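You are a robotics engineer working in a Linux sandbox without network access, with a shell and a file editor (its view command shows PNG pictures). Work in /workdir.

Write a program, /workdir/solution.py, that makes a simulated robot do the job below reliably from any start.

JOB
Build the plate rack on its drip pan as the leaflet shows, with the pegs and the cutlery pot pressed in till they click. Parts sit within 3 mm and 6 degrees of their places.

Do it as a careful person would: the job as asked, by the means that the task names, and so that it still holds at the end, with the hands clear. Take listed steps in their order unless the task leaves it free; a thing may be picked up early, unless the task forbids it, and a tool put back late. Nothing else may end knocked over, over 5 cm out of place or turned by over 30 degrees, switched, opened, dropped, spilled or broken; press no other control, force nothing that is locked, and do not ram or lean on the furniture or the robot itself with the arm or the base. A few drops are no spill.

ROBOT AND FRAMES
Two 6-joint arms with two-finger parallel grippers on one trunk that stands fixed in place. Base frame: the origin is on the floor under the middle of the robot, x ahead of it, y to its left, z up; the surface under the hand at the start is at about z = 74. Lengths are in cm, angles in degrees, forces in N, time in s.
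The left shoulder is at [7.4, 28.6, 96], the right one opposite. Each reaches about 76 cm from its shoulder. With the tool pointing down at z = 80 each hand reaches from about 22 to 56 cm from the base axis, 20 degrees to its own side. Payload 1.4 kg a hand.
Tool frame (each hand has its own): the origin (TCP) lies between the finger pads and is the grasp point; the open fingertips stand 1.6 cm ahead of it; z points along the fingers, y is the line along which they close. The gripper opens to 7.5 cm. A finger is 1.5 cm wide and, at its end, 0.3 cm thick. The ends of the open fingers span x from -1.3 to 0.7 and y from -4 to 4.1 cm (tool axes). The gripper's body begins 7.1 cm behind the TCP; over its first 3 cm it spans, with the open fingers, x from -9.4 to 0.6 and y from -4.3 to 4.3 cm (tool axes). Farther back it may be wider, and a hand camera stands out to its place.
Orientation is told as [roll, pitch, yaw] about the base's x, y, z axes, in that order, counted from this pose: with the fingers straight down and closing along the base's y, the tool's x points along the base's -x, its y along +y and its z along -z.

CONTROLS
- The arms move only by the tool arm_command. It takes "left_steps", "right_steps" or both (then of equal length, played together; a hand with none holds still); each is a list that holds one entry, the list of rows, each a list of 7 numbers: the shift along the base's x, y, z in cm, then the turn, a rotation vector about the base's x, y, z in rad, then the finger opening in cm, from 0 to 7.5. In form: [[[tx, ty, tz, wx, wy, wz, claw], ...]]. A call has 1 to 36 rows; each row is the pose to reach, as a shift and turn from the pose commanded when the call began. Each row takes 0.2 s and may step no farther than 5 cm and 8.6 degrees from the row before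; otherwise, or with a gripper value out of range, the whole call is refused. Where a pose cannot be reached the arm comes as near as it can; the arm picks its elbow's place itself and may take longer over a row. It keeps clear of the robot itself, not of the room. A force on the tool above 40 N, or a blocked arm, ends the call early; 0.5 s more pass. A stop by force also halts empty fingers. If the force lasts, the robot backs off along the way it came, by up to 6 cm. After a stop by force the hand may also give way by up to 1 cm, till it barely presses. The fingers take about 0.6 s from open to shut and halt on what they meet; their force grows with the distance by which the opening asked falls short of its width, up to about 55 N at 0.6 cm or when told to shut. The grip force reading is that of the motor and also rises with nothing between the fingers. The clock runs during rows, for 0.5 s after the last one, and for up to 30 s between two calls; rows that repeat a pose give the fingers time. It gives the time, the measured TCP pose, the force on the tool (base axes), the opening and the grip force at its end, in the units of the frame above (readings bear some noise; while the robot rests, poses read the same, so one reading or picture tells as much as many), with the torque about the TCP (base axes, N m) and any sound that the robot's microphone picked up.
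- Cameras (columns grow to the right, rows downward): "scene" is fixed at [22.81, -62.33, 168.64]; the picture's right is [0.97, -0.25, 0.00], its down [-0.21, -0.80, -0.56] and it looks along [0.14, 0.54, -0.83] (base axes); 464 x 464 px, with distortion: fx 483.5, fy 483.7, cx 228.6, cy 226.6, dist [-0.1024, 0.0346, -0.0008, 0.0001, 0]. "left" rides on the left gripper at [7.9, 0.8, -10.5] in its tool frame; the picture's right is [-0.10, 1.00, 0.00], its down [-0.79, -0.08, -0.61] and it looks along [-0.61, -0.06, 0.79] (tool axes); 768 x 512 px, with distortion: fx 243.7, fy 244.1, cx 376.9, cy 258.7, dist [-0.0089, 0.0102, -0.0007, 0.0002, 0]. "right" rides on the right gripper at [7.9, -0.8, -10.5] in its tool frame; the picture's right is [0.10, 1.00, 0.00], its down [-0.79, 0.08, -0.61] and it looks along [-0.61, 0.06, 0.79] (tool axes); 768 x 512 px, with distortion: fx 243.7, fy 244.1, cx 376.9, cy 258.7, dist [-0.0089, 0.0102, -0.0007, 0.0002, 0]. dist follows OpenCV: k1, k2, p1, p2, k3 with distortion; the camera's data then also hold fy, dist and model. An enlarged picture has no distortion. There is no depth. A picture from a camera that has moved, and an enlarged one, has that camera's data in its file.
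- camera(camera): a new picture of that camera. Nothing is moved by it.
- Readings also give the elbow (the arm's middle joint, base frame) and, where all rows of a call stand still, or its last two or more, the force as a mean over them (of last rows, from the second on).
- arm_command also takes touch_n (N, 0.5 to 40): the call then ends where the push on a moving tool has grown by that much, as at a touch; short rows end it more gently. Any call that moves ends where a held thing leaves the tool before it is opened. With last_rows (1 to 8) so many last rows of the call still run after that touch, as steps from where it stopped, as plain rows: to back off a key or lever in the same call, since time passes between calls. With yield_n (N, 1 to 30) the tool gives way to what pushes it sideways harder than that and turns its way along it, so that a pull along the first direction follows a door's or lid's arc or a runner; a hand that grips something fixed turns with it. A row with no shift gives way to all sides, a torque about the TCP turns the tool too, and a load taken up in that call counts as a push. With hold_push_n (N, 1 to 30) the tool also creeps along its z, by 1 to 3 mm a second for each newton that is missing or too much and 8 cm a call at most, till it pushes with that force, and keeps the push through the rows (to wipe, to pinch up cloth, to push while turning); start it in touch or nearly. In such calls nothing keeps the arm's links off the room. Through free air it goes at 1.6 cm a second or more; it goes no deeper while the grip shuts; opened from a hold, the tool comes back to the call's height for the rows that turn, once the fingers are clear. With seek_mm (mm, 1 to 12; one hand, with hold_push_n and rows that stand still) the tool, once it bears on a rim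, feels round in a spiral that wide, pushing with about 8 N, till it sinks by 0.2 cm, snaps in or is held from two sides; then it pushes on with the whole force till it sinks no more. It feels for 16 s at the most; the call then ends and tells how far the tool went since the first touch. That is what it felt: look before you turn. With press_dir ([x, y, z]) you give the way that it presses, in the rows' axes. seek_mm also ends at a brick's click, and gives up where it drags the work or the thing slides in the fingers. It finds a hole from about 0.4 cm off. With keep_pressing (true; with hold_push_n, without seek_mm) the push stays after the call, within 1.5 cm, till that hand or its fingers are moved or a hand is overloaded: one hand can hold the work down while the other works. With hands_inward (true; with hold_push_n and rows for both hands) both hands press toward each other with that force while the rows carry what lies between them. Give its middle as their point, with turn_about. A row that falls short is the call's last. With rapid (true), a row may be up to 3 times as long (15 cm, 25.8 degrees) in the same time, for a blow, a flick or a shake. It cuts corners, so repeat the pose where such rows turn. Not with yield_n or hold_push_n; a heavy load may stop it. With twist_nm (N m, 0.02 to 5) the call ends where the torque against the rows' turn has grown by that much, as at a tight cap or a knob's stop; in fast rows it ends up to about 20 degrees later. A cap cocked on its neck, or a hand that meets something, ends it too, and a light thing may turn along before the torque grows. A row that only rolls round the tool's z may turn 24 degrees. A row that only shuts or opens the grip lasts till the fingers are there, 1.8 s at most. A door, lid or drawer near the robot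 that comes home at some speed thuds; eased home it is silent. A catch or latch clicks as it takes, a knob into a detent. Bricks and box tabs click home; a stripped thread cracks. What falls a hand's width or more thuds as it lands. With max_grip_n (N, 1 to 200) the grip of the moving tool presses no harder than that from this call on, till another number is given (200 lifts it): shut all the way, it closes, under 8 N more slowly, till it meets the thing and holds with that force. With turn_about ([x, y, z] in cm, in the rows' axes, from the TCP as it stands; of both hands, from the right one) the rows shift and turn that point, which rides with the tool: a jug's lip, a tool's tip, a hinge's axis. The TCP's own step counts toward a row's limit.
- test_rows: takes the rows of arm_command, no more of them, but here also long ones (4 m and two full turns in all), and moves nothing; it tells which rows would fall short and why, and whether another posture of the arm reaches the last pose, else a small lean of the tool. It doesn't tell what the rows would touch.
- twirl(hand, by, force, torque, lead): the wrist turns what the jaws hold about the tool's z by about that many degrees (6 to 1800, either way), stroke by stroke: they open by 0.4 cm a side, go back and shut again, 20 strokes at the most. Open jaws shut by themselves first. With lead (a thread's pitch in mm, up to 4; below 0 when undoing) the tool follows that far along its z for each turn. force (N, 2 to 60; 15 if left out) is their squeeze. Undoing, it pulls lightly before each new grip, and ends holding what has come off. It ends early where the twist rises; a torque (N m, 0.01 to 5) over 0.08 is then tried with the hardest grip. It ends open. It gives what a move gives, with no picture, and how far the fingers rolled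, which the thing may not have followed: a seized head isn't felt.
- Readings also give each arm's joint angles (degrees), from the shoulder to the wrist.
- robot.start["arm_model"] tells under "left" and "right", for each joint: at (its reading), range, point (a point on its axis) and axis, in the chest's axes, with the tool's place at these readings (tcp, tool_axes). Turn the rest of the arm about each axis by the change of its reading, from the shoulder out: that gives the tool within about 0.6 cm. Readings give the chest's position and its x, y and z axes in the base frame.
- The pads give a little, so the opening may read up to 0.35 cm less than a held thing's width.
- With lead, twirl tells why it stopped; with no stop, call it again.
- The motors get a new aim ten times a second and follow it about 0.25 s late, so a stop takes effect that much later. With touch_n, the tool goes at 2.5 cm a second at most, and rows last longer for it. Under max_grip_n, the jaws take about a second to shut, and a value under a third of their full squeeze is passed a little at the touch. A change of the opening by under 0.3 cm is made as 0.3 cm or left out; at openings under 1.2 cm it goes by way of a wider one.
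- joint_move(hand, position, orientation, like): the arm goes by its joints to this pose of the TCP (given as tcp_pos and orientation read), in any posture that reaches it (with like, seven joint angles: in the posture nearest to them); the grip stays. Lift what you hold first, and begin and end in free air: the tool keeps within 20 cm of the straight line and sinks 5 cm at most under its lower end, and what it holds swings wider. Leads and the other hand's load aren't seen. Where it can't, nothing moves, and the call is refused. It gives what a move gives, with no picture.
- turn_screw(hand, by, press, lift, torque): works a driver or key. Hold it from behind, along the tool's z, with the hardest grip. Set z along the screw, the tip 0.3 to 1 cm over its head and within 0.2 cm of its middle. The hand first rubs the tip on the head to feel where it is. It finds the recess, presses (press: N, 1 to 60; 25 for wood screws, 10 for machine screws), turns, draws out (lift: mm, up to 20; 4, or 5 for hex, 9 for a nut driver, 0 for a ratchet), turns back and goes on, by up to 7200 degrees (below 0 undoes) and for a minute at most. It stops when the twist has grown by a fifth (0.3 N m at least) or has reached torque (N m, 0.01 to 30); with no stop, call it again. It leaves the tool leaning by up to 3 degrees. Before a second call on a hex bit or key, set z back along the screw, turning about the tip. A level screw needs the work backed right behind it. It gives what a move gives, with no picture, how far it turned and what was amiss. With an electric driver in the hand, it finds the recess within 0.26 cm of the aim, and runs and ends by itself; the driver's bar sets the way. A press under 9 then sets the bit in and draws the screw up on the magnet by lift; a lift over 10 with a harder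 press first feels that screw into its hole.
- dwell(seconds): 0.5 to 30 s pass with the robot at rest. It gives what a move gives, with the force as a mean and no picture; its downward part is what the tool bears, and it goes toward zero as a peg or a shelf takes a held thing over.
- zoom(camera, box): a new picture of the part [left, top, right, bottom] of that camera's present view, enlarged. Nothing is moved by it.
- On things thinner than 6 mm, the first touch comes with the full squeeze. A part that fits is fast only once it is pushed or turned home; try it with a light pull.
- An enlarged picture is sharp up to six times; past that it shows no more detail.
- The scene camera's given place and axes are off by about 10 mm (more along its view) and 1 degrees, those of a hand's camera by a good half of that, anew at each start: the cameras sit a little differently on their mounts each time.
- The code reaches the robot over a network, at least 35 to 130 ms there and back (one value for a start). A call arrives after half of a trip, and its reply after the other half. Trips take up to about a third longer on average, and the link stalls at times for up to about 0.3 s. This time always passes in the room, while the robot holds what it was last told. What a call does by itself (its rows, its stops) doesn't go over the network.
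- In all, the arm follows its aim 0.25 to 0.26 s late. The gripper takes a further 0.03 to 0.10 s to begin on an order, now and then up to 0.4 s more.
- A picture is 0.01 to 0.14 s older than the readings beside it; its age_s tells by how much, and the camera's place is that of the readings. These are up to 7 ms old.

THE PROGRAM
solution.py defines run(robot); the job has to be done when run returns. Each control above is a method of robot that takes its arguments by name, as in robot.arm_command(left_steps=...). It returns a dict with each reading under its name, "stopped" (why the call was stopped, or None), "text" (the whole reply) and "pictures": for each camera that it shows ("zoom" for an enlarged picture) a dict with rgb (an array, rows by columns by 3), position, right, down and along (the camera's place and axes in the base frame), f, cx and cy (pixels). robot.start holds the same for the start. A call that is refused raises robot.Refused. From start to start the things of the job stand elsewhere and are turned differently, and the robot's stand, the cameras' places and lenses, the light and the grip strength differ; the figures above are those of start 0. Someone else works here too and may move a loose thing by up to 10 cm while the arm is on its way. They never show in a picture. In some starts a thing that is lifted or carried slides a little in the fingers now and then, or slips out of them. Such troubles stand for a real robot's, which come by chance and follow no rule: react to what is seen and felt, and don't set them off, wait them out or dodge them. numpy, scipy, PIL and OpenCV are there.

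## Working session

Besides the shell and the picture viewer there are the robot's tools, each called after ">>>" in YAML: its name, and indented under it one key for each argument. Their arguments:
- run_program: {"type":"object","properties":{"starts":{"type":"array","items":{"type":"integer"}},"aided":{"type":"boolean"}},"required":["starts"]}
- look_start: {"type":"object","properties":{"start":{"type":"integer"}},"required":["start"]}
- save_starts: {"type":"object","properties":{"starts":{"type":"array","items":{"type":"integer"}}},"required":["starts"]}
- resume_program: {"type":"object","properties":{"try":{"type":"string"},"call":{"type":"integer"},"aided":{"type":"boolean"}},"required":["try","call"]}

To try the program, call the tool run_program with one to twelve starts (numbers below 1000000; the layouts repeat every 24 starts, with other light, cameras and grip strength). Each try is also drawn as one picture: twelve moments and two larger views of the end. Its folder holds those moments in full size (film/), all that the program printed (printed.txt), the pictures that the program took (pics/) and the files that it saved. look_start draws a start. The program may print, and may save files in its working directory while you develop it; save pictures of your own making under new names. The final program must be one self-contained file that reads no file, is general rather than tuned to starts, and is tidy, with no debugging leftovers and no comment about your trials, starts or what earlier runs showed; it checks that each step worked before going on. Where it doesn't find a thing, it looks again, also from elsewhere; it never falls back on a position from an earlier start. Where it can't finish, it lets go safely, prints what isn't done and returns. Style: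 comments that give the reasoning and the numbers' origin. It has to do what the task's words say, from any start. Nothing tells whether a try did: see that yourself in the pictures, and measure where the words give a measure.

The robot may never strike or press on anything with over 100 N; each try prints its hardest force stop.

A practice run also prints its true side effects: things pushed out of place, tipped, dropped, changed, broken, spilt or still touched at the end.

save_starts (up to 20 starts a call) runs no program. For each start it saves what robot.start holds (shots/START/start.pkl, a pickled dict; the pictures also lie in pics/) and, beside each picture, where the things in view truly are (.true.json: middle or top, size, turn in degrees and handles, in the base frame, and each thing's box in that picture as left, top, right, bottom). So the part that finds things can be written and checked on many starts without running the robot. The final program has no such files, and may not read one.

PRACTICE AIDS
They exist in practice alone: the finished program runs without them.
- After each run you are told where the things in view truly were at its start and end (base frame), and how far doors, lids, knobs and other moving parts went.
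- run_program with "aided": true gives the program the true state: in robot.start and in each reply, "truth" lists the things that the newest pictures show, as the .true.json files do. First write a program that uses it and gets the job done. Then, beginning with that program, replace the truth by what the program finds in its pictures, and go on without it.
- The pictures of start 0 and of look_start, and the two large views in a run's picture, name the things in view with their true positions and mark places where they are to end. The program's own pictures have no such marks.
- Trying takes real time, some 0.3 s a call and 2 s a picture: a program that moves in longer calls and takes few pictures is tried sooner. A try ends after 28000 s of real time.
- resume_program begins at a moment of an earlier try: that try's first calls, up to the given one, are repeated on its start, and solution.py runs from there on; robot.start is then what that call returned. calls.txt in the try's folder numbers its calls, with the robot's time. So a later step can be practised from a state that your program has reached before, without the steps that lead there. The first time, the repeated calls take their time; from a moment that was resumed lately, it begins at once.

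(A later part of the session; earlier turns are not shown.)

```bash
cd /workdir; ls; ls src dev runs tmp; cat src/a_geom.py src/b_kin.py
```

```text
dev
pics
runs
shots
solution.py
src
start0
tmp
dev:
__pycache__
arm0.py
base.py
bundle0.py
bundle1.py
fit0.py
lib.py
model1.py
mont.py

runs:
002_start1
003_start0
004_start0
005_start1
005_start5
006_start0
006_start1
006_start2
006_start4
006_start8
006_start9
007_start8
008_start8
009_start4

src:
a_geom.py
b_kin.py
c_shapes.py
d_view.py

tmp:
a.png
b4.txt
c.py
lay.py
scenes.png
t.py
import itertools
import math

import cv2
import numpy as np
from scipy import ndimage
from scipy.spatial.transform import Rotation

# ---------------------------------------------------------------------------------------------
# Poses: 4 x 4 matrices, lengths in cm
# ---------------------------------------------------------------------------------------------

UP = np.array([0.0, 0.0, 1.0])
FINGERS_DOWN = np.diag([-1.0, 1.0, -1.0])  # the tool's axes at orientation [0, 0, 0]


def pose(position=(0, 0, 0), rotation=None):
    out = np.eye(4)
    out[:3, 3] = position
    if rotation is not None:
        out[:3, :3] = rotation
    return out


def turn(vector):
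    """Rotation matrix of a rotation vector (rad)."""
    return cv2.Rodrigues(np.asarray(vector, float))[0]


def turn_of(matrix):
    return Rotation.from_matrix(matrix[:3, :3]).as_rotvec()


def yawed(degrees):
    return turn([0, 0, math.radians(degrees)])


def yaw_of(frame):
    return math.degrees(math.atan2(frame[1, 0], frame[0, 0]))


def wrap(degrees, period=360):
    return (degrees + period / 2) % period - period / 2


def inv(frame):
    return pose(-frame[:3, :3].T @ frame[:3, 3], frame[:3, :3].T)


def apply(frame, points):
    return np.asarray(points, float) @ frame[:3, :3].T + frame[:3, 3]


def shifted(frame, shift):
    return pose(shift) @ frame


def nudged(frame, step):
    """The frame shifted by step[:3] and turned about its origin by step[3:], in its parent's axes."""
    return pose(frame[:3, 3] + step[:3], turn(step[3:]) @ frame[:3, :3])


def gap(frame, start):
    """The step that nudged() needs to get from start to frame."""
    return np.r_[frame[:3, 3] - start[:3, 3], turn_of(frame[:3, :3] @ start[:3, :3].T)]


def norm(vector):
    return np.linalg.norm(vector, axis=-1)


def unit(vector):
    return vector / (norm(vector)[..., None] + 1e-12)


def tool_pose(position, heading, lean):
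    """Fingers closing level, the camera looking toward `heading`, and the fingers swung from
    straight down toward that heading by `lean` (degrees)."""
    return pose(position, yawed(heading) @ turn([0, -math.radians(lean), 0]) @ FINGERS_DOWN)


# ---------------------------------------------------------------------------------------------
# Arm kinematics
# ---------------------------------------------------------------------------------------------

class Linkage:
    """One arm in closed form, sized from robot.start["arm_model"].

    Joint vectors (rad) are alike for both arms: azimuth, shoulder, elbow, wrist pitch, wrist
    swing and roll, the last two being zero with the camera on the robot's side of the hand."""

    def __init__(self, model, chest):
        point = np.array(model["point"]) + chest
        axis = np.array(model["axis"])
        tcp, tool_z = np.array(model["tcp"]) + chest, -axis[6] * np.sign(axis[6][2])
        self.base = np.r_[point[0][:2], point[1][2]]
        self.offset = norm(point[1] - self.base)
        self.upper, self.fore = norm(point[3] - point[1]), norm(point[4] - point[3])
        wrist = point[5] + axis[5] * ((point[4] - point[5]) @ axis[5])
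        self.neck = norm(wrist - point[4])
        self.length = (tcp - wrist) @ tool_z
        self.crank = norm(tcp - wrist - self.length * tool_z)
        bend = math.acos(unit(point[3] - point[1]) @ unit(point[4] - point[3]))
        self.kink = math.radians(model["at"][3]) - bend
        limits = np.radians(np.delete(model["range"], 2, axis=0))
        limits[0] = np.sort(limits[0] * axis[0][2])
        limits[4] -= math.pi / 2
        self.limits = limits

    def chain(self, q):
        """The tool's pose, and a point on and the direction of each joint's axis."""
        out, side = np.array([math.cos(q[0]), math.sin(q[0]), 0]), np.array([-math.sin(q[0]), math.cos(q[0]), 0])

        def along(angle):
            return out * math.sin(angle) + UP * math.cos(angle)

        shoulder = self.base + self.offset * out
        elbow = shoulder + self.upper * along(q[1])
        pitch = elbow + self.fore * along(q[1] + q[2] - self.kink)
        neck, hinge = along(q[1] + q[2] + q[3]), along(q[1] + q[2] + q[3] - math.pi / 2)
        wrist = pitch + self.neck * neck
        z = neck * math.cos(q[4]) + side * math.sin(q[4])
        y0 = side * math.cos(q[4]) - neck * math.sin(q[4])
        x = -hinge * math.cos(q[5]) + y0 * math.sin(q[5])
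        y = y0 * math.cos(q[5]) + hinge * math.sin(q[5])
        tool = pose(wrist + self.length * z + self.crank * x, np.column_stack([x, y, z]))
        return (tool, np.array([self.base, shoulder, elbow, pitch, wrist, wrist]),
                np.array([UP, side, side, side, hinge, z]))

    def joints(self, tool):
        """The joint vector with the elbow up that gives this pose; None out of reach."""
        x, z = tool[:3, 0], tool[:3, 2]
        wrist = tool[:3, 3] - self.length * z - self.crank * x - self.base
        azimuth = math.atan2(wrist[1], wrist[0])
        out = np.array([math.cos(azimuth), math.sin(azimuth), 0])
        side = np.array([-out[1], out[0], 0])
        neck = math.atan2(z @ out, z[2]) % math.tau
        swing = math.asin(max(-1.0, min(1.0, z @ side)))
        far = wrist @ out - self.offset - self.neck * math.sin(neck)
        high = wrist[2] - self.neck * math.cos(neck)
        cosine = (far ** 2 + high ** 2 - self.upper ** 2 - self.fore ** 2) / (2 * self.upper * self.fore)
        if abs(cosine) >= 1:
            return None
        bend = math.acos(cosine)
        shoulder = math.atan2(far, high) - math.atan2(self.fore * math.sin(bend), self.upper + self.fore * cosine)
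        hinge = -out * math.cos(neck) + UP * math.sin(neck)
        roll = math.atan2(tool[:3, 1] @ hinge, -x @ hinge)
        elbow = bend + self.kink
        return np.array([azimuth, shoulder, elbow, neck - shoulder - elbow, swing, roll])

    def slack(self, q):
        """Degrees to the nearest joint limit, a straight elbow counting as one."""
        if q is None:
            return -90.0
        return math.degrees(min((q - self.limits[:, 0]).min(), (self.limits[:, 1] - q).min(), q[2] - self.kink))
```

```bash
cd /workdir; cat src/c_shapes.py src/d_view.py; cat dev/lib.py dev/mont.py dev/arm0.py
```

```text
# ---------------------------------------------------------------------------------------------
# The parts. Overall sizes are the kit's; details are measured on enlarged hand-camera pictures.
# ---------------------------------------------------------------------------------------------

TABLE_Z = 74.0
BOARD = 0.8                         # thickness of the boards that the parts lie on
PAN_HALF = np.array([15.8, 11.1])
PAN_RIM, PAN_FLOOR, PAN_CORNER = 1.4, 0.3, 1.6
FOOT_HALF = np.array([9.45, 1.16, 1.05])
PIN_X, PIN_RADIUS, PIN_HEIGHT = (-6.8, 0.0, 6.8), 0.43, 1.6
RAIL_HALF = np.array([14.0, 1.4, 0.89])
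END_HOLE_X, PEG_HOLE_X = 12.0, (-7.5, -2.5, 2.5, 7.5)
HOLE_RADIUS, POT_HOLE_RADIUS = 0.47, 0.83
PEG_RADIUS, CAP_RADIUS = 0.65, 0.85
PEG_LENGTH = {"long peg": 11.7, "short peg": 7.6}
COLLAR_RADIUS, COLLAR_HEIGHT = 1.0, 1.3
# The peg stand: x runs along the rows to the right, y to the back, from the left back collar.
STAND_SLOTS = [("long peg", (6.0 * i, -6.2 * row)) for row in (0, 1) for i in range(4)] + \
              [("short peg", (6.0 * i, -12.5)) for i in range(3)]


class Shape:
    """Boxes and upright rods in a part's own frame, with the circles that show on them."""

    def __init__(self, boxes=(), rods=(), rings=(), loops=()):
        self.boxes = [(np.array(middle, float), np.array(half, float)) for middle, half in boxes]
        self.rods = list(rods)    # x, y, bottom, top, radius
        self.rings = list(rings)  # x, y, z, radius, shade (+1: dark inside, -1: light inside)
        self.loops = list(loops)  # closed level outlines, anticlockwise: points, shade
        self.solids = self.boxes + [(np.array([x, y, (low + high) / 2]), np.array([r, r, (high - low) / 2]))
                                    for x, y, low, high, r in self.rods]

    def outline(self, eye):
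        """Rows of point, tangent, outward direction and shade for the edges that face the eye."""
        rows = []

        def line(start, end, outward, shade=0):
            count = max(3, int(norm(end - start) / 0.4))
            points = start + (end - start) * ((np.arange(count) + 0.5) / count)[:, None]
            rows.append(np.c_[points, np.tile(np.r_[unit(end - start), outward, shade], (count, 1))])

        for middle, half in self.boxes:
            for axis, a, b in ((0, 1, 2), (1, 2, 0), (2, 0, 1)):
                for sa, sb in itertools.product((-1, 1), repeat=2):
                    if sa * (eye - middle)[a] > half[a] or sb * (eye - middle)[b] > half[b]:
                        corner, run = np.zeros(3), np.zeros(3)
                        corner[[a, b]], run[axis] = (sa, sb), half[axis] - 0.1
                        line(middle + corner * half - run, middle + corner * half + run, corner)
        for x, y, low, high, radius in self.rods:
            toward = math.atan2(eye[1] - y, eye[0] - x)
            spread = math.acos(min(1.0, radius / math.hypot(eye[0] - x, eye[1] - y)))
            for angle in (toward - spread, toward + spread):
                outward = np.array([math.cos(angle), math.sin(angle), 0])
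                line([x, y, low + 0.1] + radius * outward, [x, y, high - 0.1] + radius * outward, outward)
        for x, y, z, radius, shade in self.rings:
            angle = np.linspace(0, math.tau, max(14, int(radius * 16)), endpoint=False)
            outward = np.c_[np.cos(angle), np.sin(angle), 0 * angle]
            rows.append(np.c_[[x, y, z] + radius * outward, np.cross(UP, outward), outward, 0 * angle + shade])
        for points, shade in self.loops:
            tangent = unit(np.roll(points, -1, 0) - np.roll(points, 1, 0))
            rows.append(np.c_[points, tangent, np.cross(tangent, UP), np.full(len(points), shade)])
        return np.vstack(rows)

    def hides(self, points, eye):
        """Which of the points lie behind one of the solids, seen from the eye (own frame)."""
        hidden = np.zeros(len(points), bool)
        ray = eye - points + 1e-9
        for middle, half in self.solids:
            core = half - 0.08 if half[0] != half[1] else half * [0.7, 0.7, 1] - [0, 0, 0.08]
            near, far = (middle - core - points) / ray, (middle + core - points) / ray
            enter, leave = np.minimum(near, far).max(1), np.maximum(near, far).min(1)
            hidden |= (enter < leave) & (leave > 0) & (enter < 1)
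        return hidden


def rounded_loop(half, radius, z):
    points = []
    for k, (sx, sy) in enumerate(((1, 1), (-1, 1), (-1, -1), (1, -1))):
        angle = np.linspace(k, k + 1, 7) * math.pi / 2
        points.append((half - radius) * [sx, sy] + radius * np.c_[np.cos(angle), np.sin(angle)])
    points = np.vstack(points + [points[0][:1]])
    run = np.r_[0, np.cumsum(norm(np.diff(points, axis=0)))]
    at = np.arange(0, run[-1], 0.4)
    return np.c_[np.interp(at, run, points[:, 0]), np.interp(at, run, points[:, 1]), 0 * at + z]


def rail_shape(last_radius):
    holes = [(x, HOLE_RADIUS) for x in (-END_HOLE_X, END_HOLE_X) + PEG_HOLE_X[:3]] + [(PEG_HOLE_X[3], last_radius)]
    return Shape(boxes=[((0, 0, RAIL_HALF[2]), RAIL_HALF)], rings=[(x, 0, 2 * RAIL_HALF[2], r, 1) for x, r in holes])


FOOT_TOP = 2 * FOOT_HALF[2]
SHAPES = {
    "pan": Shape(loops=[(rounded_loop(PAN_HALF, PAN_CORNER, PAN_RIM), -1)]),
    "foot": Shape(boxes=[((0, 0, FOOT_HALF[2]), FOOT_HALF)],
                  rods=[(x, 0, FOOT_TOP, FOOT_TOP + PIN_HEIGHT - 0.15, PIN_RADIUS) for x in PIN_X],
                  rings=[(x, 0, FOOT_TOP + PIN_HEIGHT - 0.17, PIN_RADIUS, 0) for x in PIN_X]),
    "plain rail": rail_shape(HOLE_RADIUS),
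    "green rail": rail_shape(POT_HOLE_RADIUS),
    "long peg": Shape(rods=[(0, 0, 1.5, 11.5, PEG_RADIUS)]),
    "short peg": Shape(rods=[(0, 0, 1.5, 6.4, PEG_RADIUS), (0, 0, 6.4, 7.3, CAP_RADIUS)]),
}


# ---------------------------------------------------------------------------------------------
# Pictures, and fitting outlines to their edges
# ---------------------------------------------------------------------------------------------

def camera_pose(picture):
    axes = np.column_stack([picture["right"], picture["down"], picture["along"]])
    return pose(picture["position"], Rotation.from_matrix(axes).as_matrix())


class View:
    """An undistorted picture and the pose `eye` of the camera that took it."""

    def __init__(self, picture, eye):
        self.rgb, self.eye = np.ascontiguousarray(picture["rgb"], np.uint8), eye
        self.f, self.centre = float(picture["f"]), np.array([picture["cx"], picture["cy"]], float) - 0.33
        if "dist" in picture:
            lens = np.array([[self.f, 0, self.centre[0]], [0, self.f, self.centre[1]], [0, 0, 1]])
            raw = lens.copy()
            raw[1, 1] = picture["fy"]
            self.rgb = cv2.undistort(self.rgb, raw, np.array(picture["dist"], float), None, lens)
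        self.size = np.array(self.rgb.shape[1::-1])
        # Hue counts more than lightness, because shadows draw edges in lightness alone.
        lab = cv2.cvtColor(self.rgb.astype(np.float32) / 255, cv2.COLOR_RGB2Lab) * np.float32([1, 1.5, 1.5])
        self.lab = cv2.GaussianBlur(lab, (0, 0), 0.9)
        self.grain = max(0.1, float(np.median(norm(self.lab[::4, 2::4] - self.lab[::4, :-2:4]))) / 2)
        self.covered = np.zeros(self.rgb.shape[:2], np.uint8)

    def pixels(self, local):
        """Where points given in the camera's frame show."""
        return self.centre + self.f * local[..., :2] / np.maximum(local[..., 2:], 0.1)

    def project(self, points):
        return self.pixels(apply(inv(self.eye), points))

    def on_level(self, pixels, z):
        """The points at height z that show at these pixels."""
        flat = (np.asarray(pixels, float) - self.centre) / self.f
        ray = np.concatenate([flat, np.ones_like(flat[..., :1])], -1) @ self.eye[:3, :3].T
        return self.eye[:3, 3] + ray * ((z - self.eye[2, 3]) / np.minimum(ray[..., 2:], -1e-3))

    def shows(self, pixels, margin=3):
        inside = ((pixels >= margin) & (pixels < self.size - 1 - margin)).all(-1)
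        at = np.where(inside[..., None], pixels, 0).astype(int)
        return inside & (self.covered[at[..., 1], at[..., 0]] == 0)

    def sample(self, pixels, image=None):
        flat = pixels.reshape(len(pixels), -1, 2).astype(np.float32)
        values = cv2.remap(self.lab if image is None else image, flat, None, cv2.INTER_LINEAR,
                           borderMode=cv2.BORDER_REPLICATE)
        return values.reshape(pixels.shape[:-1] + values.shape[2:])

    def lay_out(self, rows, frame):
        """Pixels and outward unit normals of outline rows; frame: their pose in the camera's frame."""
        at = self.pixels(apply(frame, rows[:, :3]))
        along = unit(self.pixels(apply(frame, rows[:, :3] + 0.01 * rows[:, 3:6])) - at)
        normal = along[:, ::-1] * [1, -1]
        outward = self.pixels(apply(frame, rows[:, :3] + 0.01 * rows[:, 6:9])) - at
        return at, normal * np.where((normal * outward).sum(1) < 0, -1, 1)[:, None]

    def edge_strength(self, at, normal, shade, reach):
        """Contrast across the outline (0 to 1) at each whole pixel up to `reach` to either side."""
        steps = np.arange(-reach - 1, reach + 2)[None, :, None, None] * normal[:, None, None]
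        width = np.array([-1.2, 0, 1.2])[None, None, :, None] * (normal[:, ::-1] * [1, -1])[:, None, None]
        profile = self.sample(at[:, None, None] + steps + width).mean(2)
        slope = (profile[:, 2:] - profile[:, :-2]) / 2
        contrast = np.where(shade[:, None] == 0, norm(slope), np.maximum(0, slope[..., 0] * shade[:, None]))
        contrast = contrast * self.shows(at[:, None] + steps[:, 1:-1, 0])
        return contrast / (contrast + 2.5 * self.grain + 0.3)

    def edge_candidates(self, at, normal, shade, reach):
        """The offsets along the normals and the strengths of the three best edges near each point."""
        strength = self.edge_strength(at, normal, shade, reach + 1)
        before, middle, after = strength[:, :-2], strength[:, 1:-1], strength[:, 2:]
        peak = np.where((middle > before) & (middle >= after) & (before > 0) & (after > 0), middle, 0)
        exact = np.arange(-reach, reach + 1) + 0.5 * (after - before) / np.maximum(2 * middle - before - after, 1e-6)
        best = np.argsort(-peak, axis=1)[:, :3]
        peak = np.take_along_axis(peak, best, 1)
        return np.take_along_axis(exact, best, 1) * (peak > 0), peak * (peak > 0.3)
import glob,sys,pickle,time,json
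sys.path.insert(0,'/workdir/dev')
from mont import mont
for _f in sorted(glob.glob('/workdir/src/[a-z]_*.py')):
    exec(compile(open(_f).read(),_f,'exec'),globals())
np.set_printoptions(precision=2,suppress=True,linewidth=170)
import sys,pickle,numpy as np,cv2
def mont(ims,out,cols=2,scale=1.0,labels=None):
    ims=[cv2.resize(i,None,fx=scale,fy=scale,interpolation=cv2.INTER_AREA) if scale!=1 else i.copy() for i in ims]
    h=max(i.shape[0] for i in ims);w=max(i.shape[1] for i in ims)
    rows=(len(ims)+cols-1)//cols
    M=np.zeros((rows*h,cols*w,3),np.uint8)
    for k,i in enumerate(ims):
        i=np.ascontiguousarray(i if i.ndim==3 else np.dstack([i]*3))
        if labels is not None: cv2.putText(i,str(labels[k]),(4,16),0,0.55,(255,0,255),2)
        M[k//cols*h:k//cols*h+i.shape[0],k%cols*w:k%cols*w+i.shape[1]]=i
    cv2.imwrite(out,M[:,:,::-1])
if __name__=='__main__':
    log=pickle.load(open(sys.argv[1],'rb'));idx=eval(sys.argv[2])
    mont([log[i]['pic']['rgb'] for i in idx],'/workdir/tmp/a.png',int(sys.argv[3]) if len(sys.argv)>3 else 2,float(sys.argv[4]) if len(sys.argv)>4 else 1,list(idx))
from lib import *
def read_pose(r,side): return pose(r[side+'_tcp_pos'],Rotation.from_euler('xyz',r[side+'_orientation'],degrees=True).as_matrix()@FINGERS_DOWN)
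class Arm0:
    def __init__(s,robot,side,log):
        s.r=robot;s.side=side;s.log=log;s.last=robot.start
        s.k=Linkage(robot.start['arm_model'][side],np.array(robot.start['chest position']))
        s.T=read_pose(robot.start,side);s.g=robot.start[side+'_grip_width'];s.prev=s.T
    def meas(s): return read_pose(s.last,s.side)
    def play(s,Ts,g=None,**kw):
        g=min(7.5,s.g if g is None else g)
        assert min(s.k.slack(s.k.joints(T)) for T in Ts)>1,'limits'
        for i in range(0,len(Ts),36):
            ch=Ts[i:i+36]
            rows=[[*map(float,gap(T,s.T)),float(g)] for T in ch]
            s.last=s.r.arm_command(**{s.side+'_steps':[rows]},**kw)
            s.prev=ch[-2] if len(ch)>1 else s.T
            s.T=ch[-1];s.g=g
            if s.last['stopped']: print('STOP',s.last['stopped'])
        return s.last
    def jpath(s,T):
        a,b=s.k.joints(s.T),s.k.joints(T)
        for n in range(1,200):
            Ts=[s.k.chain(a+(b-a)*i/n)[0] for i in range(n+1)]
            d=np.array([gap(y,x) for x,y in zip(Ts,Ts[1:])])
            if norm(d[:,:3]).max()<4 and norm(d[:,3:]).max()<0.14: return Ts[1:]
    def line(s,T,g=None,step=3.,hold=0,**kw):
        d=gap(T,s.T);n=max(1,math.ceil(norm(d[:3])/step),math.ceil(norm(d[3:])/0.13))
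        return s.play([nudged(s.T,d*i/n) for i in range(1,n+1)]+[T]*hold,g,**kw)
    def shot(s,box=None,tag=''):
        r=s.r.camera(camera=s.side) if box is None else s.r.zoom(camera=s.side,box=[int(b) for b in box])
        pic=list(r['pictures'].values())[0]
        s.log.append(dict(side=s.side,pic=pic,read={k:v for k,v in s.last.items() if k not in('pictures','text')},tag=tag,box=box,cmd=s.T,prev=s.prev,truth=r.get('truth')))
        return pic
```

```bash
cd /workdir; cat dev/fit0.py; echo ------; cat dev/bundle0.py; echo -----; cat dev/model1.py; echo ----; cat solution.py; cat tmp/lay.py
```

```text
from arm0 import *
def truth_things(truth):
    out=[]
    for t in truth:
        n=t['name'];c=np.array(t['centre']);z=t['foot_top_z'][0]
        if t['tilt']>0: continue
        k={'drip pan':'pan','rack foot':'foot'}.get(n,n)
        out.append([k,pose([c[0],c[1],z],yawed(t['yaw']+(90 if k=='foot' else 0)))])
    return out
def cover(v,Tc,g):
    pts=[(0.9,0,2.0),(-0.9,0,2.0),(-6,0,-3),(0.9,0,-7),(-10,0,-5)]
    for s in(-1,1):
        P=np.array([(x,s*(g/2+y),z) for x,_,z in pts for y in(-0.7,1+max(0,-z)*0.4)])
        cv2.fillConvexPoly(v.covered,cv2.convexHull(v.pixels(apply(Tc,P)).astype(np.int32)),1)
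    v.covered[int(v.pixels(apply(Tc,[0.9,0,-5.5]))[1]):]=1
def rows_of(v,things):
    R=[];ids=[]
    for i,(k,T) in enumerate(things):
        r=SHAPES[k].outline(apply(inv(T),v.eye[:3,3]))
        r[:,:3]=apply(T,r[:,:3]);r[:,3:6]=r[:,3:6]@T[:3,:3].T;r[:,6:9]=r[:,6:9]@T[:3,:3].T
        R.append(r);ids+=[i]*len(r)
    R=np.vstack(R);ids=np.array(ids)
    ok=v.shows(v.project(R[:,:3]))&(apply(inv(v.eye),R[:,:3])[:,2]>3)
    R=R[ok];ids=ids[ok];ok=np.ones(len(R),bool)
    for k,T in things: ok&=~SHAPES[k].hides(apply(inv(T),R[:,:3]),apply(inv(T),v.eye[:3,3]))
    return R[ok],ids[ok]
def coarse(v,things,rng=36):
    R,_=rows_of(v,things);R=R[::2]
    lab=cv2.GaussianBlur(v.lab,(0,0),1.8);gx=cv2.Sobel(lab,5,1,0)/8;gy=cv2.Sobel(lab,5,0,1)/8
    maps=[]
    for a in np.arange(8)*np.pi/8:
        m=norm(gx*np.cos(a)+gy*np.sin(a));o=norm(-gx*np.sin(a)+gy*np.cos(a));m=np.maximum(0,m-o);maps.append(np.pad(m/(m+1.)*(v.covered==0),rng+40))
    maps=np.array(maps);best=(-1,)
    for roll in np.radians(np.arange(-6,6.1,1.5)):
      for dz in (-1,0,1):
        E=v.eye@pose([0,0,dz],turn([0,0,roll]));at,n=v.lay_out(R,inv(E));b=np.round(np.arctan2(n[:,1],n[:,0])/(np.pi/8)).astype(int)%8
        at=np.clip(at,-30,v.size+30).round().astype(int)+40
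        S=sum(maps[k,y:y+2*rng+1:2,x:x+2*rng+1:2] for k,(x,y) in zip(b,at))
        iy,ix=np.unravel_index(S.argmax(),S.shape)
        if S.max()>best[0]:
            c=at.mean(0)-40;a=unit(np.r_[(c-v.centre)/v.f,1]);bb=unit(np.r_[(c+[2*ix-rng,2*iy-rng]-v.centre)/v.f,1])
            best=(S.max(),E@pose(rotation=turn(np.cross(bb,a))))
    v.eye=best[1]
def fitcam(v,things,reaches=(14,7,3)):
    for reach in reaches:
        R,ids=rows_of(v,things)
        at,n=v.lay_out(R,inv(v.eye));off,st=v.edge_candidates(at,n,R[:,9],reach)
        for sig in np.geomspace(reach/2,max(.6,reach/6),8):
            L=apply(inv(v.eye),R[:,:3]);r=off-((v.pixels(L)-at)*n).sum(1)[:,None]
            w=st**2*np.exp(-r**2/2/sig**2);w/=w.sum(1,keepdims=True)+0.05
            g=np.c_[n,-(n*L[:,:2]).sum(1)/L[:,2]]*v.f/L[:,2:]@v.eye[:3,:3].T
            J=-np.c_[g,np.cross(R[:,:3]-v.eye[:3,3],g)]
            H=J.T@(J*w.sum(1)[:,None]);d=np.linalg.solve(H+np.diag([1,1,1,1e3,1e3,1e3])*sig**2,J.T@(w*r).sum(1))
            v.eye=nudged(v.eye,d)
    ws=w.sum(1);k=w.argmax(1);i=np.arange(len(k))
    return dict(R=R,ids=ids,n=n,uv=at+n*off[i,k][:,None],w=ws,r=r[i,k],H=H)
def draw(v,R,w=None):
    im=v.rgb.copy()
    for i,p in enumerate(v.project(R[:,:3]).round().astype(int)):
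        cv2.circle(im,tuple(map(int,p)),1,(255,0,0) if w is not None and w[i]<.4 else (0,0,255),-1)
    return im
if __name__=='__main__':
    D=pickle.load(open(sys.argv[1]+'/log.pkl','rb'));st=D['start'];things=truth_things(st['truth']);out=[];ims=[]
    for e in D['log']:
        if e['tag']!='cal': continue
        side=e['side'];M=inv(read_pose(st,side))@camera_pose(st['pictures'][side])
        C=camera_pose(e['pic']);v=View(e['pic'],C);cover(v,inv(M),7.5)
        try:
            coarse(v,things);f=fitcam(v,things)
        except Exception as ex: print(ex);continue
        f.update(side=side,C=C,eye=v.eye,f=v.f,c=v.centre,read=e['read'],cmd=e['cmd'],prev=e['prev']);out.append(f)
        print(side,len(f['w']),round(f['w'].mean(),2),round(np.sqrt(np.average(f['r']**2,weights=f['w'])),2),gap(v.eye,C)*[1,1,1,57.3,57.3,57.3])
        ims.append(draw(v,f['R'],f['w']))
    pickle.dump(dict(fits=out,things=things,start={k:v for k,v in st.items()}),open(sys.argv[1]+'/fits.pkl','wb'))
    mont([ims[i] for i in(0,4,8,28,32,36)],'tmp/a.png',2,1)
------
from fit0 import *
from scipy.optimize import least_squares
def torques(k,q):
    T,P,A=k.chain(q)
    # rough masses: kg at points
    pts=[((P[1]+P[2])/2,1.0,1),(P[2],.5,1),((P[2]+P[3])/2,.7,2),(P[3],.35,2),(P[4],.5,3),(apply(T,[-4.4,0,-15]),.35,4),(apply(T,[-3.5,0,-8]),.6,5)]
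    tau=np.zeros(6)
    for p,m,last in pts:
        for j in range(last+1): tau[j]+=np.cross(p-P[j],[0,0,-9.81*m])@A[j]/100
    return tau
def load(run):
    D=pickle.load(open(run+'/log.pkl','rb'));st=D['start'];things=truth_things(st['truth']);V=[]
    for e in D['log']:
        if e['tag']!='cal': continue
        side=e['side'];k=Linkage(st['arm_model'][side],np.array([0,0,96.]))
        M=np.array([[-0.0966,-0.7871,-0.6092,7.9],[0.9953,-0.0772,-0.0585,0.8],[-0.001,-0.6121,0.7908,-10.47],[0,0,0,1]])
        if side=='right': M[1,1:]*=-1;M[0,0]*=-1;M[2,0]*=-1
        M[:3,:3]=Rotation.from_matrix(M[:3,:3]).as_matrix()
        C=camera_pose(e['pic']);v=View(e['pic'],C);cover(v,inv(M),7.5);q=k.joints(C@inv(M))
        V.append(dict(v=v,side=side,k=k,M=M,C=C,q=q,tau=torques(k,q),dir=np.sign(k.joints(e['cmd'])-k.joints(e['prev'])),err=k.joints(e['cmd'])-q))
    return V,things
NP=6+6+6+6+6+4
SIG=np.r_[[2]*6,[.5]*3,[1]*3,[1]*6,[1]*6,[1]*6,[.3]*4]
def model(x,d):
    dq=np.radians(x[:6]+x[12:18]*d['tau']+x[18:24]*np.tanh(d['tau']/0.1)+x[24:30]*d['dir'])
    k=d['k'];u,f=k.upper,k.fore;k.upper+=x[30];k.fore+=x[31]
    T=k.chain(d['q']+dq)[0];k.upper,k.fore=u,f
    T=pose(T[:3,3]-k.base,T[:3,:3]);T=pose(k.base,turn(np.radians([x[32],x[33],0])))@T
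    return T@nudged(d['M'],np.r_[x[6:9],np.radians(x[9:12])])
def solve(V,use):
    X={}
    for side in('left','right'):
        W=[d for d in V if d['side']==side and 'H' in d]
        def res(x):
            out=[x/(SIG*np.where(use,1,1e-4))*0.5]
            for d in W:
                out.append(d['Ls']@gap(model(x,d),d['eye']))
            return np.concatenate(out)
        X[side]=least_squares(res,np.zeros(NP),loss='cauchy',f_scale=2,x_scale=SIG*np.where(use,1,1e-4)).x
    return X
def refit(d,things,**kw):
    f=fitcam(d['v'],things,**kw);d['H']=f['H'];d['eye']=d['v'].eye;d['f']=f
    S=np.linalg.inv(f['H']/len(f['w'])*40+1e-6*np.eye(6))+np.diag([.05]*3+[.001]*3)**2
    d['Ls']=np.linalg.cholesky(np.linalg.inv(S)).T
if __name__=='__main__':
    run=sys.argv[1];V,things=load(run)
    for d in V:
        try: coarse(d['v'],things);refit(d,things)
        except Exception as ex: pass
    use=np.ones(NP,bool)
    for it in range(2):
        X=solve(V,use)
        for d in V:
            d['v'].eye=model(X[d['side']],d)
            if 'H' in d: refit(d,things,reaches=(6,3))
    for name,idx in(('offsets',range(12)),('+compl',range(18)),('+gravback',range(24)),('+dirback',range(30)),('all',range(NP))):
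        use=np.zeros(NP,bool);use[list(idx)]=1;X=solve(V,use)
        for side in X:
            G=np.array([gap(model(X[side],d),d['eye'])*[1,1,1,57.3,57.3,57.3] for d in V if d['side']==side and 'H' in d])
            print(name,side,'mad',np.median(np.abs(G),0)*1.48)
            if name in('all',):
                x=X[side];print('  off',x[:6],'mount',x[6:12]);print('  comp',x[12:18],'gb',x[18:24]);print('  db',x[24:30],x[30:])
    pickle.dump(([{k:v for k,v in d.items() if k!='v'}|dict(fc=(d['v'].f,d['v'].centre)) for d in V],things,X),open(run+'/fits.pkl','wb'))
    mont([draw(V[i]['v'],V[i]['f']['R'],V[i]['f']['w']) for i in(0,4,8,28,32,36)],'tmp/a.png',2,1)
-----
from bundle0 import *
def basis(d):
    T,P,A=d['k'].chain(d['q']);C=T@d['M'];c=C[:3,3];tw=lambda p,a:np.r_[np.cross(a,c-p),a]*np.pi/180
    J=[tw(p,a) for p,a in zip(P,A)];q=d['q'];tau=d['tau'];B={}
    B['off']=[j*1.5 for j in J]
    B['mount']=[np.r_[T[:3,i],0,0,0]*.5 for i in range(3)]+[np.r_[0,0,0,T[:3,i]]*.01 for i in range(3)]
    B['comp']=[j*t*s for j,t,s in zip(J,tau,(0,.3,.3,1,1,1))][1:]
    B['gb']=[j*np.tanh(t/.1)*.3 for j,t in zip(J,tau)][3:]
    B['db']=[j*t*.2 for j,t in zip(J,d['dir'])]
    B['err']=[j*np.degrees(t)*.5 for j,t in zip(J,d['err'])]
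    B['len']=[np.r_[unit(P[2]-P[1]),0,0,0]*.2,np.r_[unit(P[3]-P[2]),0,0,0]*.2]
    B['btilt']=[tw(P[0],a) for a in np.eye(3)[:2]]
    B['bshift']=[np.r_[a,0,0,0]*.5 for a in np.eye(3)]
    B['h1']=[j*f(x) for j,x in zip(J,q) for f in(np.sin,np.cos)]
    B['h2']=[j*f(2*x)*.5 for j,x in zip(J,q) for f in(np.sin,np.cos)]
    B['gain']=[j*(x-m) for j,x,m in zip(J,q,(0,.4,1.6,1,0,0))]
    B['skew']=[tw(P[i],np.cross(A[i],unit(P[i+1]-P[i])))*.5 for i in(1,2,3)]+[tw(P[i],unit(P[i+1]-P[i]))*.5 for i in(1,2,3)]+[tw(P[4],T[:3,i])*.5 for i in(0,1)]
    return B
data=[]
for r in(0,1,4,8):
    V=pickle.load(open(f'runs/006_start{r}/fits2.pkl','rb'))
    for side in('left','right'): data.append([(basis(d),gap(d['eye'],d['C']),d['Ls']) for d in V if d['side']==side])
def trial(keys,show=False):
    E=[];Z=[]
    for W in data:
        A=np.array([np.array(sum((b[k] for k in keys),[])).T for b,_,_ in W]);y=np.array([w[1] for w in W]);L=np.array([w[2] for w in W])
        LA=L@A;Ly=np.einsum('nij,nj->ni',L,y);w=np.ones(len(W))
        for it in range(6):
            Hs=np.einsum('nij,nik->njk',LA,LA)*w[:,None,None];bs=np.einsum('nij,ni->nj',LA,Ly)*w[:,None];H=Hs.sum(0)+np.eye(A.shape[2])*2;x=np.linalg.solve(H,bs.sum(0))
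            z=norm(Ly-LA@x);w=1/(1+(z/4)**2)
        xs=np.array([np.linalg.solve(H-Hs[i],bs.sum(0)-bs[i]) for i in range(len(W))])
        e=y-np.einsum('nij,nj->ni',A,xs);E.append(e);Z.append(np.median(norm(np.einsum('nij,nj->ni',L,e))))
        if show:
            i=0;s=''
            for k in keys: n=len(W[0][0][k]);s+=f' {k}{x[i:i+n].round(1)}';i+=n
            print(s)
    print(keys[2:],np.median(abs(np.vstack(E)),0)*1.48*[1,1,1,57,57,57],np.array(Z))
trial(['off','mount','btilt','bshift','comp','gb','db'],True);trial(['off','mount','btilt','bshift','comp'],True)
----
import sys; sys.path.insert(0,'/workdir/dev')
from arm0 import *
def run(robot):
    log=[];t0=time.time();rec=[]
    L=Arm0(robot,'left',log);R=Arm0(robot,'right',log);L.g=R.g=7.5
    L.play(L.jpath(tool_pose([28,40,100],0,10)));R.play(R.jpath(tool_pose([28,-40,100],0,10)))
    T={}
    for t in robot.start['truth']: T.setdefault(t['name'],[]).append(t)
    pan=np.array(T['drip pan'][0]['centre'])
    def note(tag):
        r=L.last;rec.append(dict(tag=tag,cmd=L.T,read={k:v for k,v in r.items() if k!='pictures'}))
        print(tag,gap(L.meas(),L.T)*[1,1,1,57,57,57],'dq',np.degrees(L.k.joints(L.meas())-L.k.joints(L.T)).round(1),'F',r.get('left_mean force'),r['left_torque'])
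    for dx,h,l in((-3,-30,5),(3,-30,35),(0,-90,30)):
        p=pan[:2]+[dx,0]
        L.play(L.jpath(tool_pose([*p,88],h,l)),0)
        L.line(tool_pose([*p,78],h,l),hold=2);note('free')
        L.shot([96,0,672,384],'press')
        for z in(77,76,75.5,75,74.5,74,73,72):
            L.line(tool_pose([*p,z],h,l),hold=3);note(z)
            if L.last['stopped']: break
            if z in(74,72):L.shot([96,0,672,384],'press')
        if L.last['stopped']: L.T=L.meas()
        for z in(75,76,78): L.line(tool_pose([*p,z],h,l),hold=3);note(z)
        L.line(tool_pose([*p,88],h,l))
    pickle.dump(dict(log=log,start=robot.start,rec=rec),open('log.pkl','wb'))
import json,glob,pickle,sys
for s in map(int,sys.argv[1:]):
    st=pickle.load(open(f'shots/{s}/start.pkl','rb'))
    seen={}
    for f in glob.glob(f'shots/{s}/pics/*.true.json'):
        for t in json.load(open(f))['things']:
            seen[(t['name'],tuple(t['centre']))]=t
    print('---',s,st['left_tcp_pos'],st['right_tcp_pos'],st['chest position'],st['pictures']['scene']['position'], st['left_orientation'], st['right_orientation'])
    pegs=[]
    for k,t in sorted(seen.items()):
        if 'peg' in t['name']: pegs.append((t['name'][0],t['centre'][:2],t['tilt'])); continue
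        print('  ',t['name'],t['centre'],t['size'],t['yaw'],t['tilt'],t['foot_top_z'],{a:b for a,b in t.items() if a not in('name','centre','size','yaw','tilt','foot_top_z','box')})
    print('  ',len(pegs),pegs[0],pegs[-1])
```

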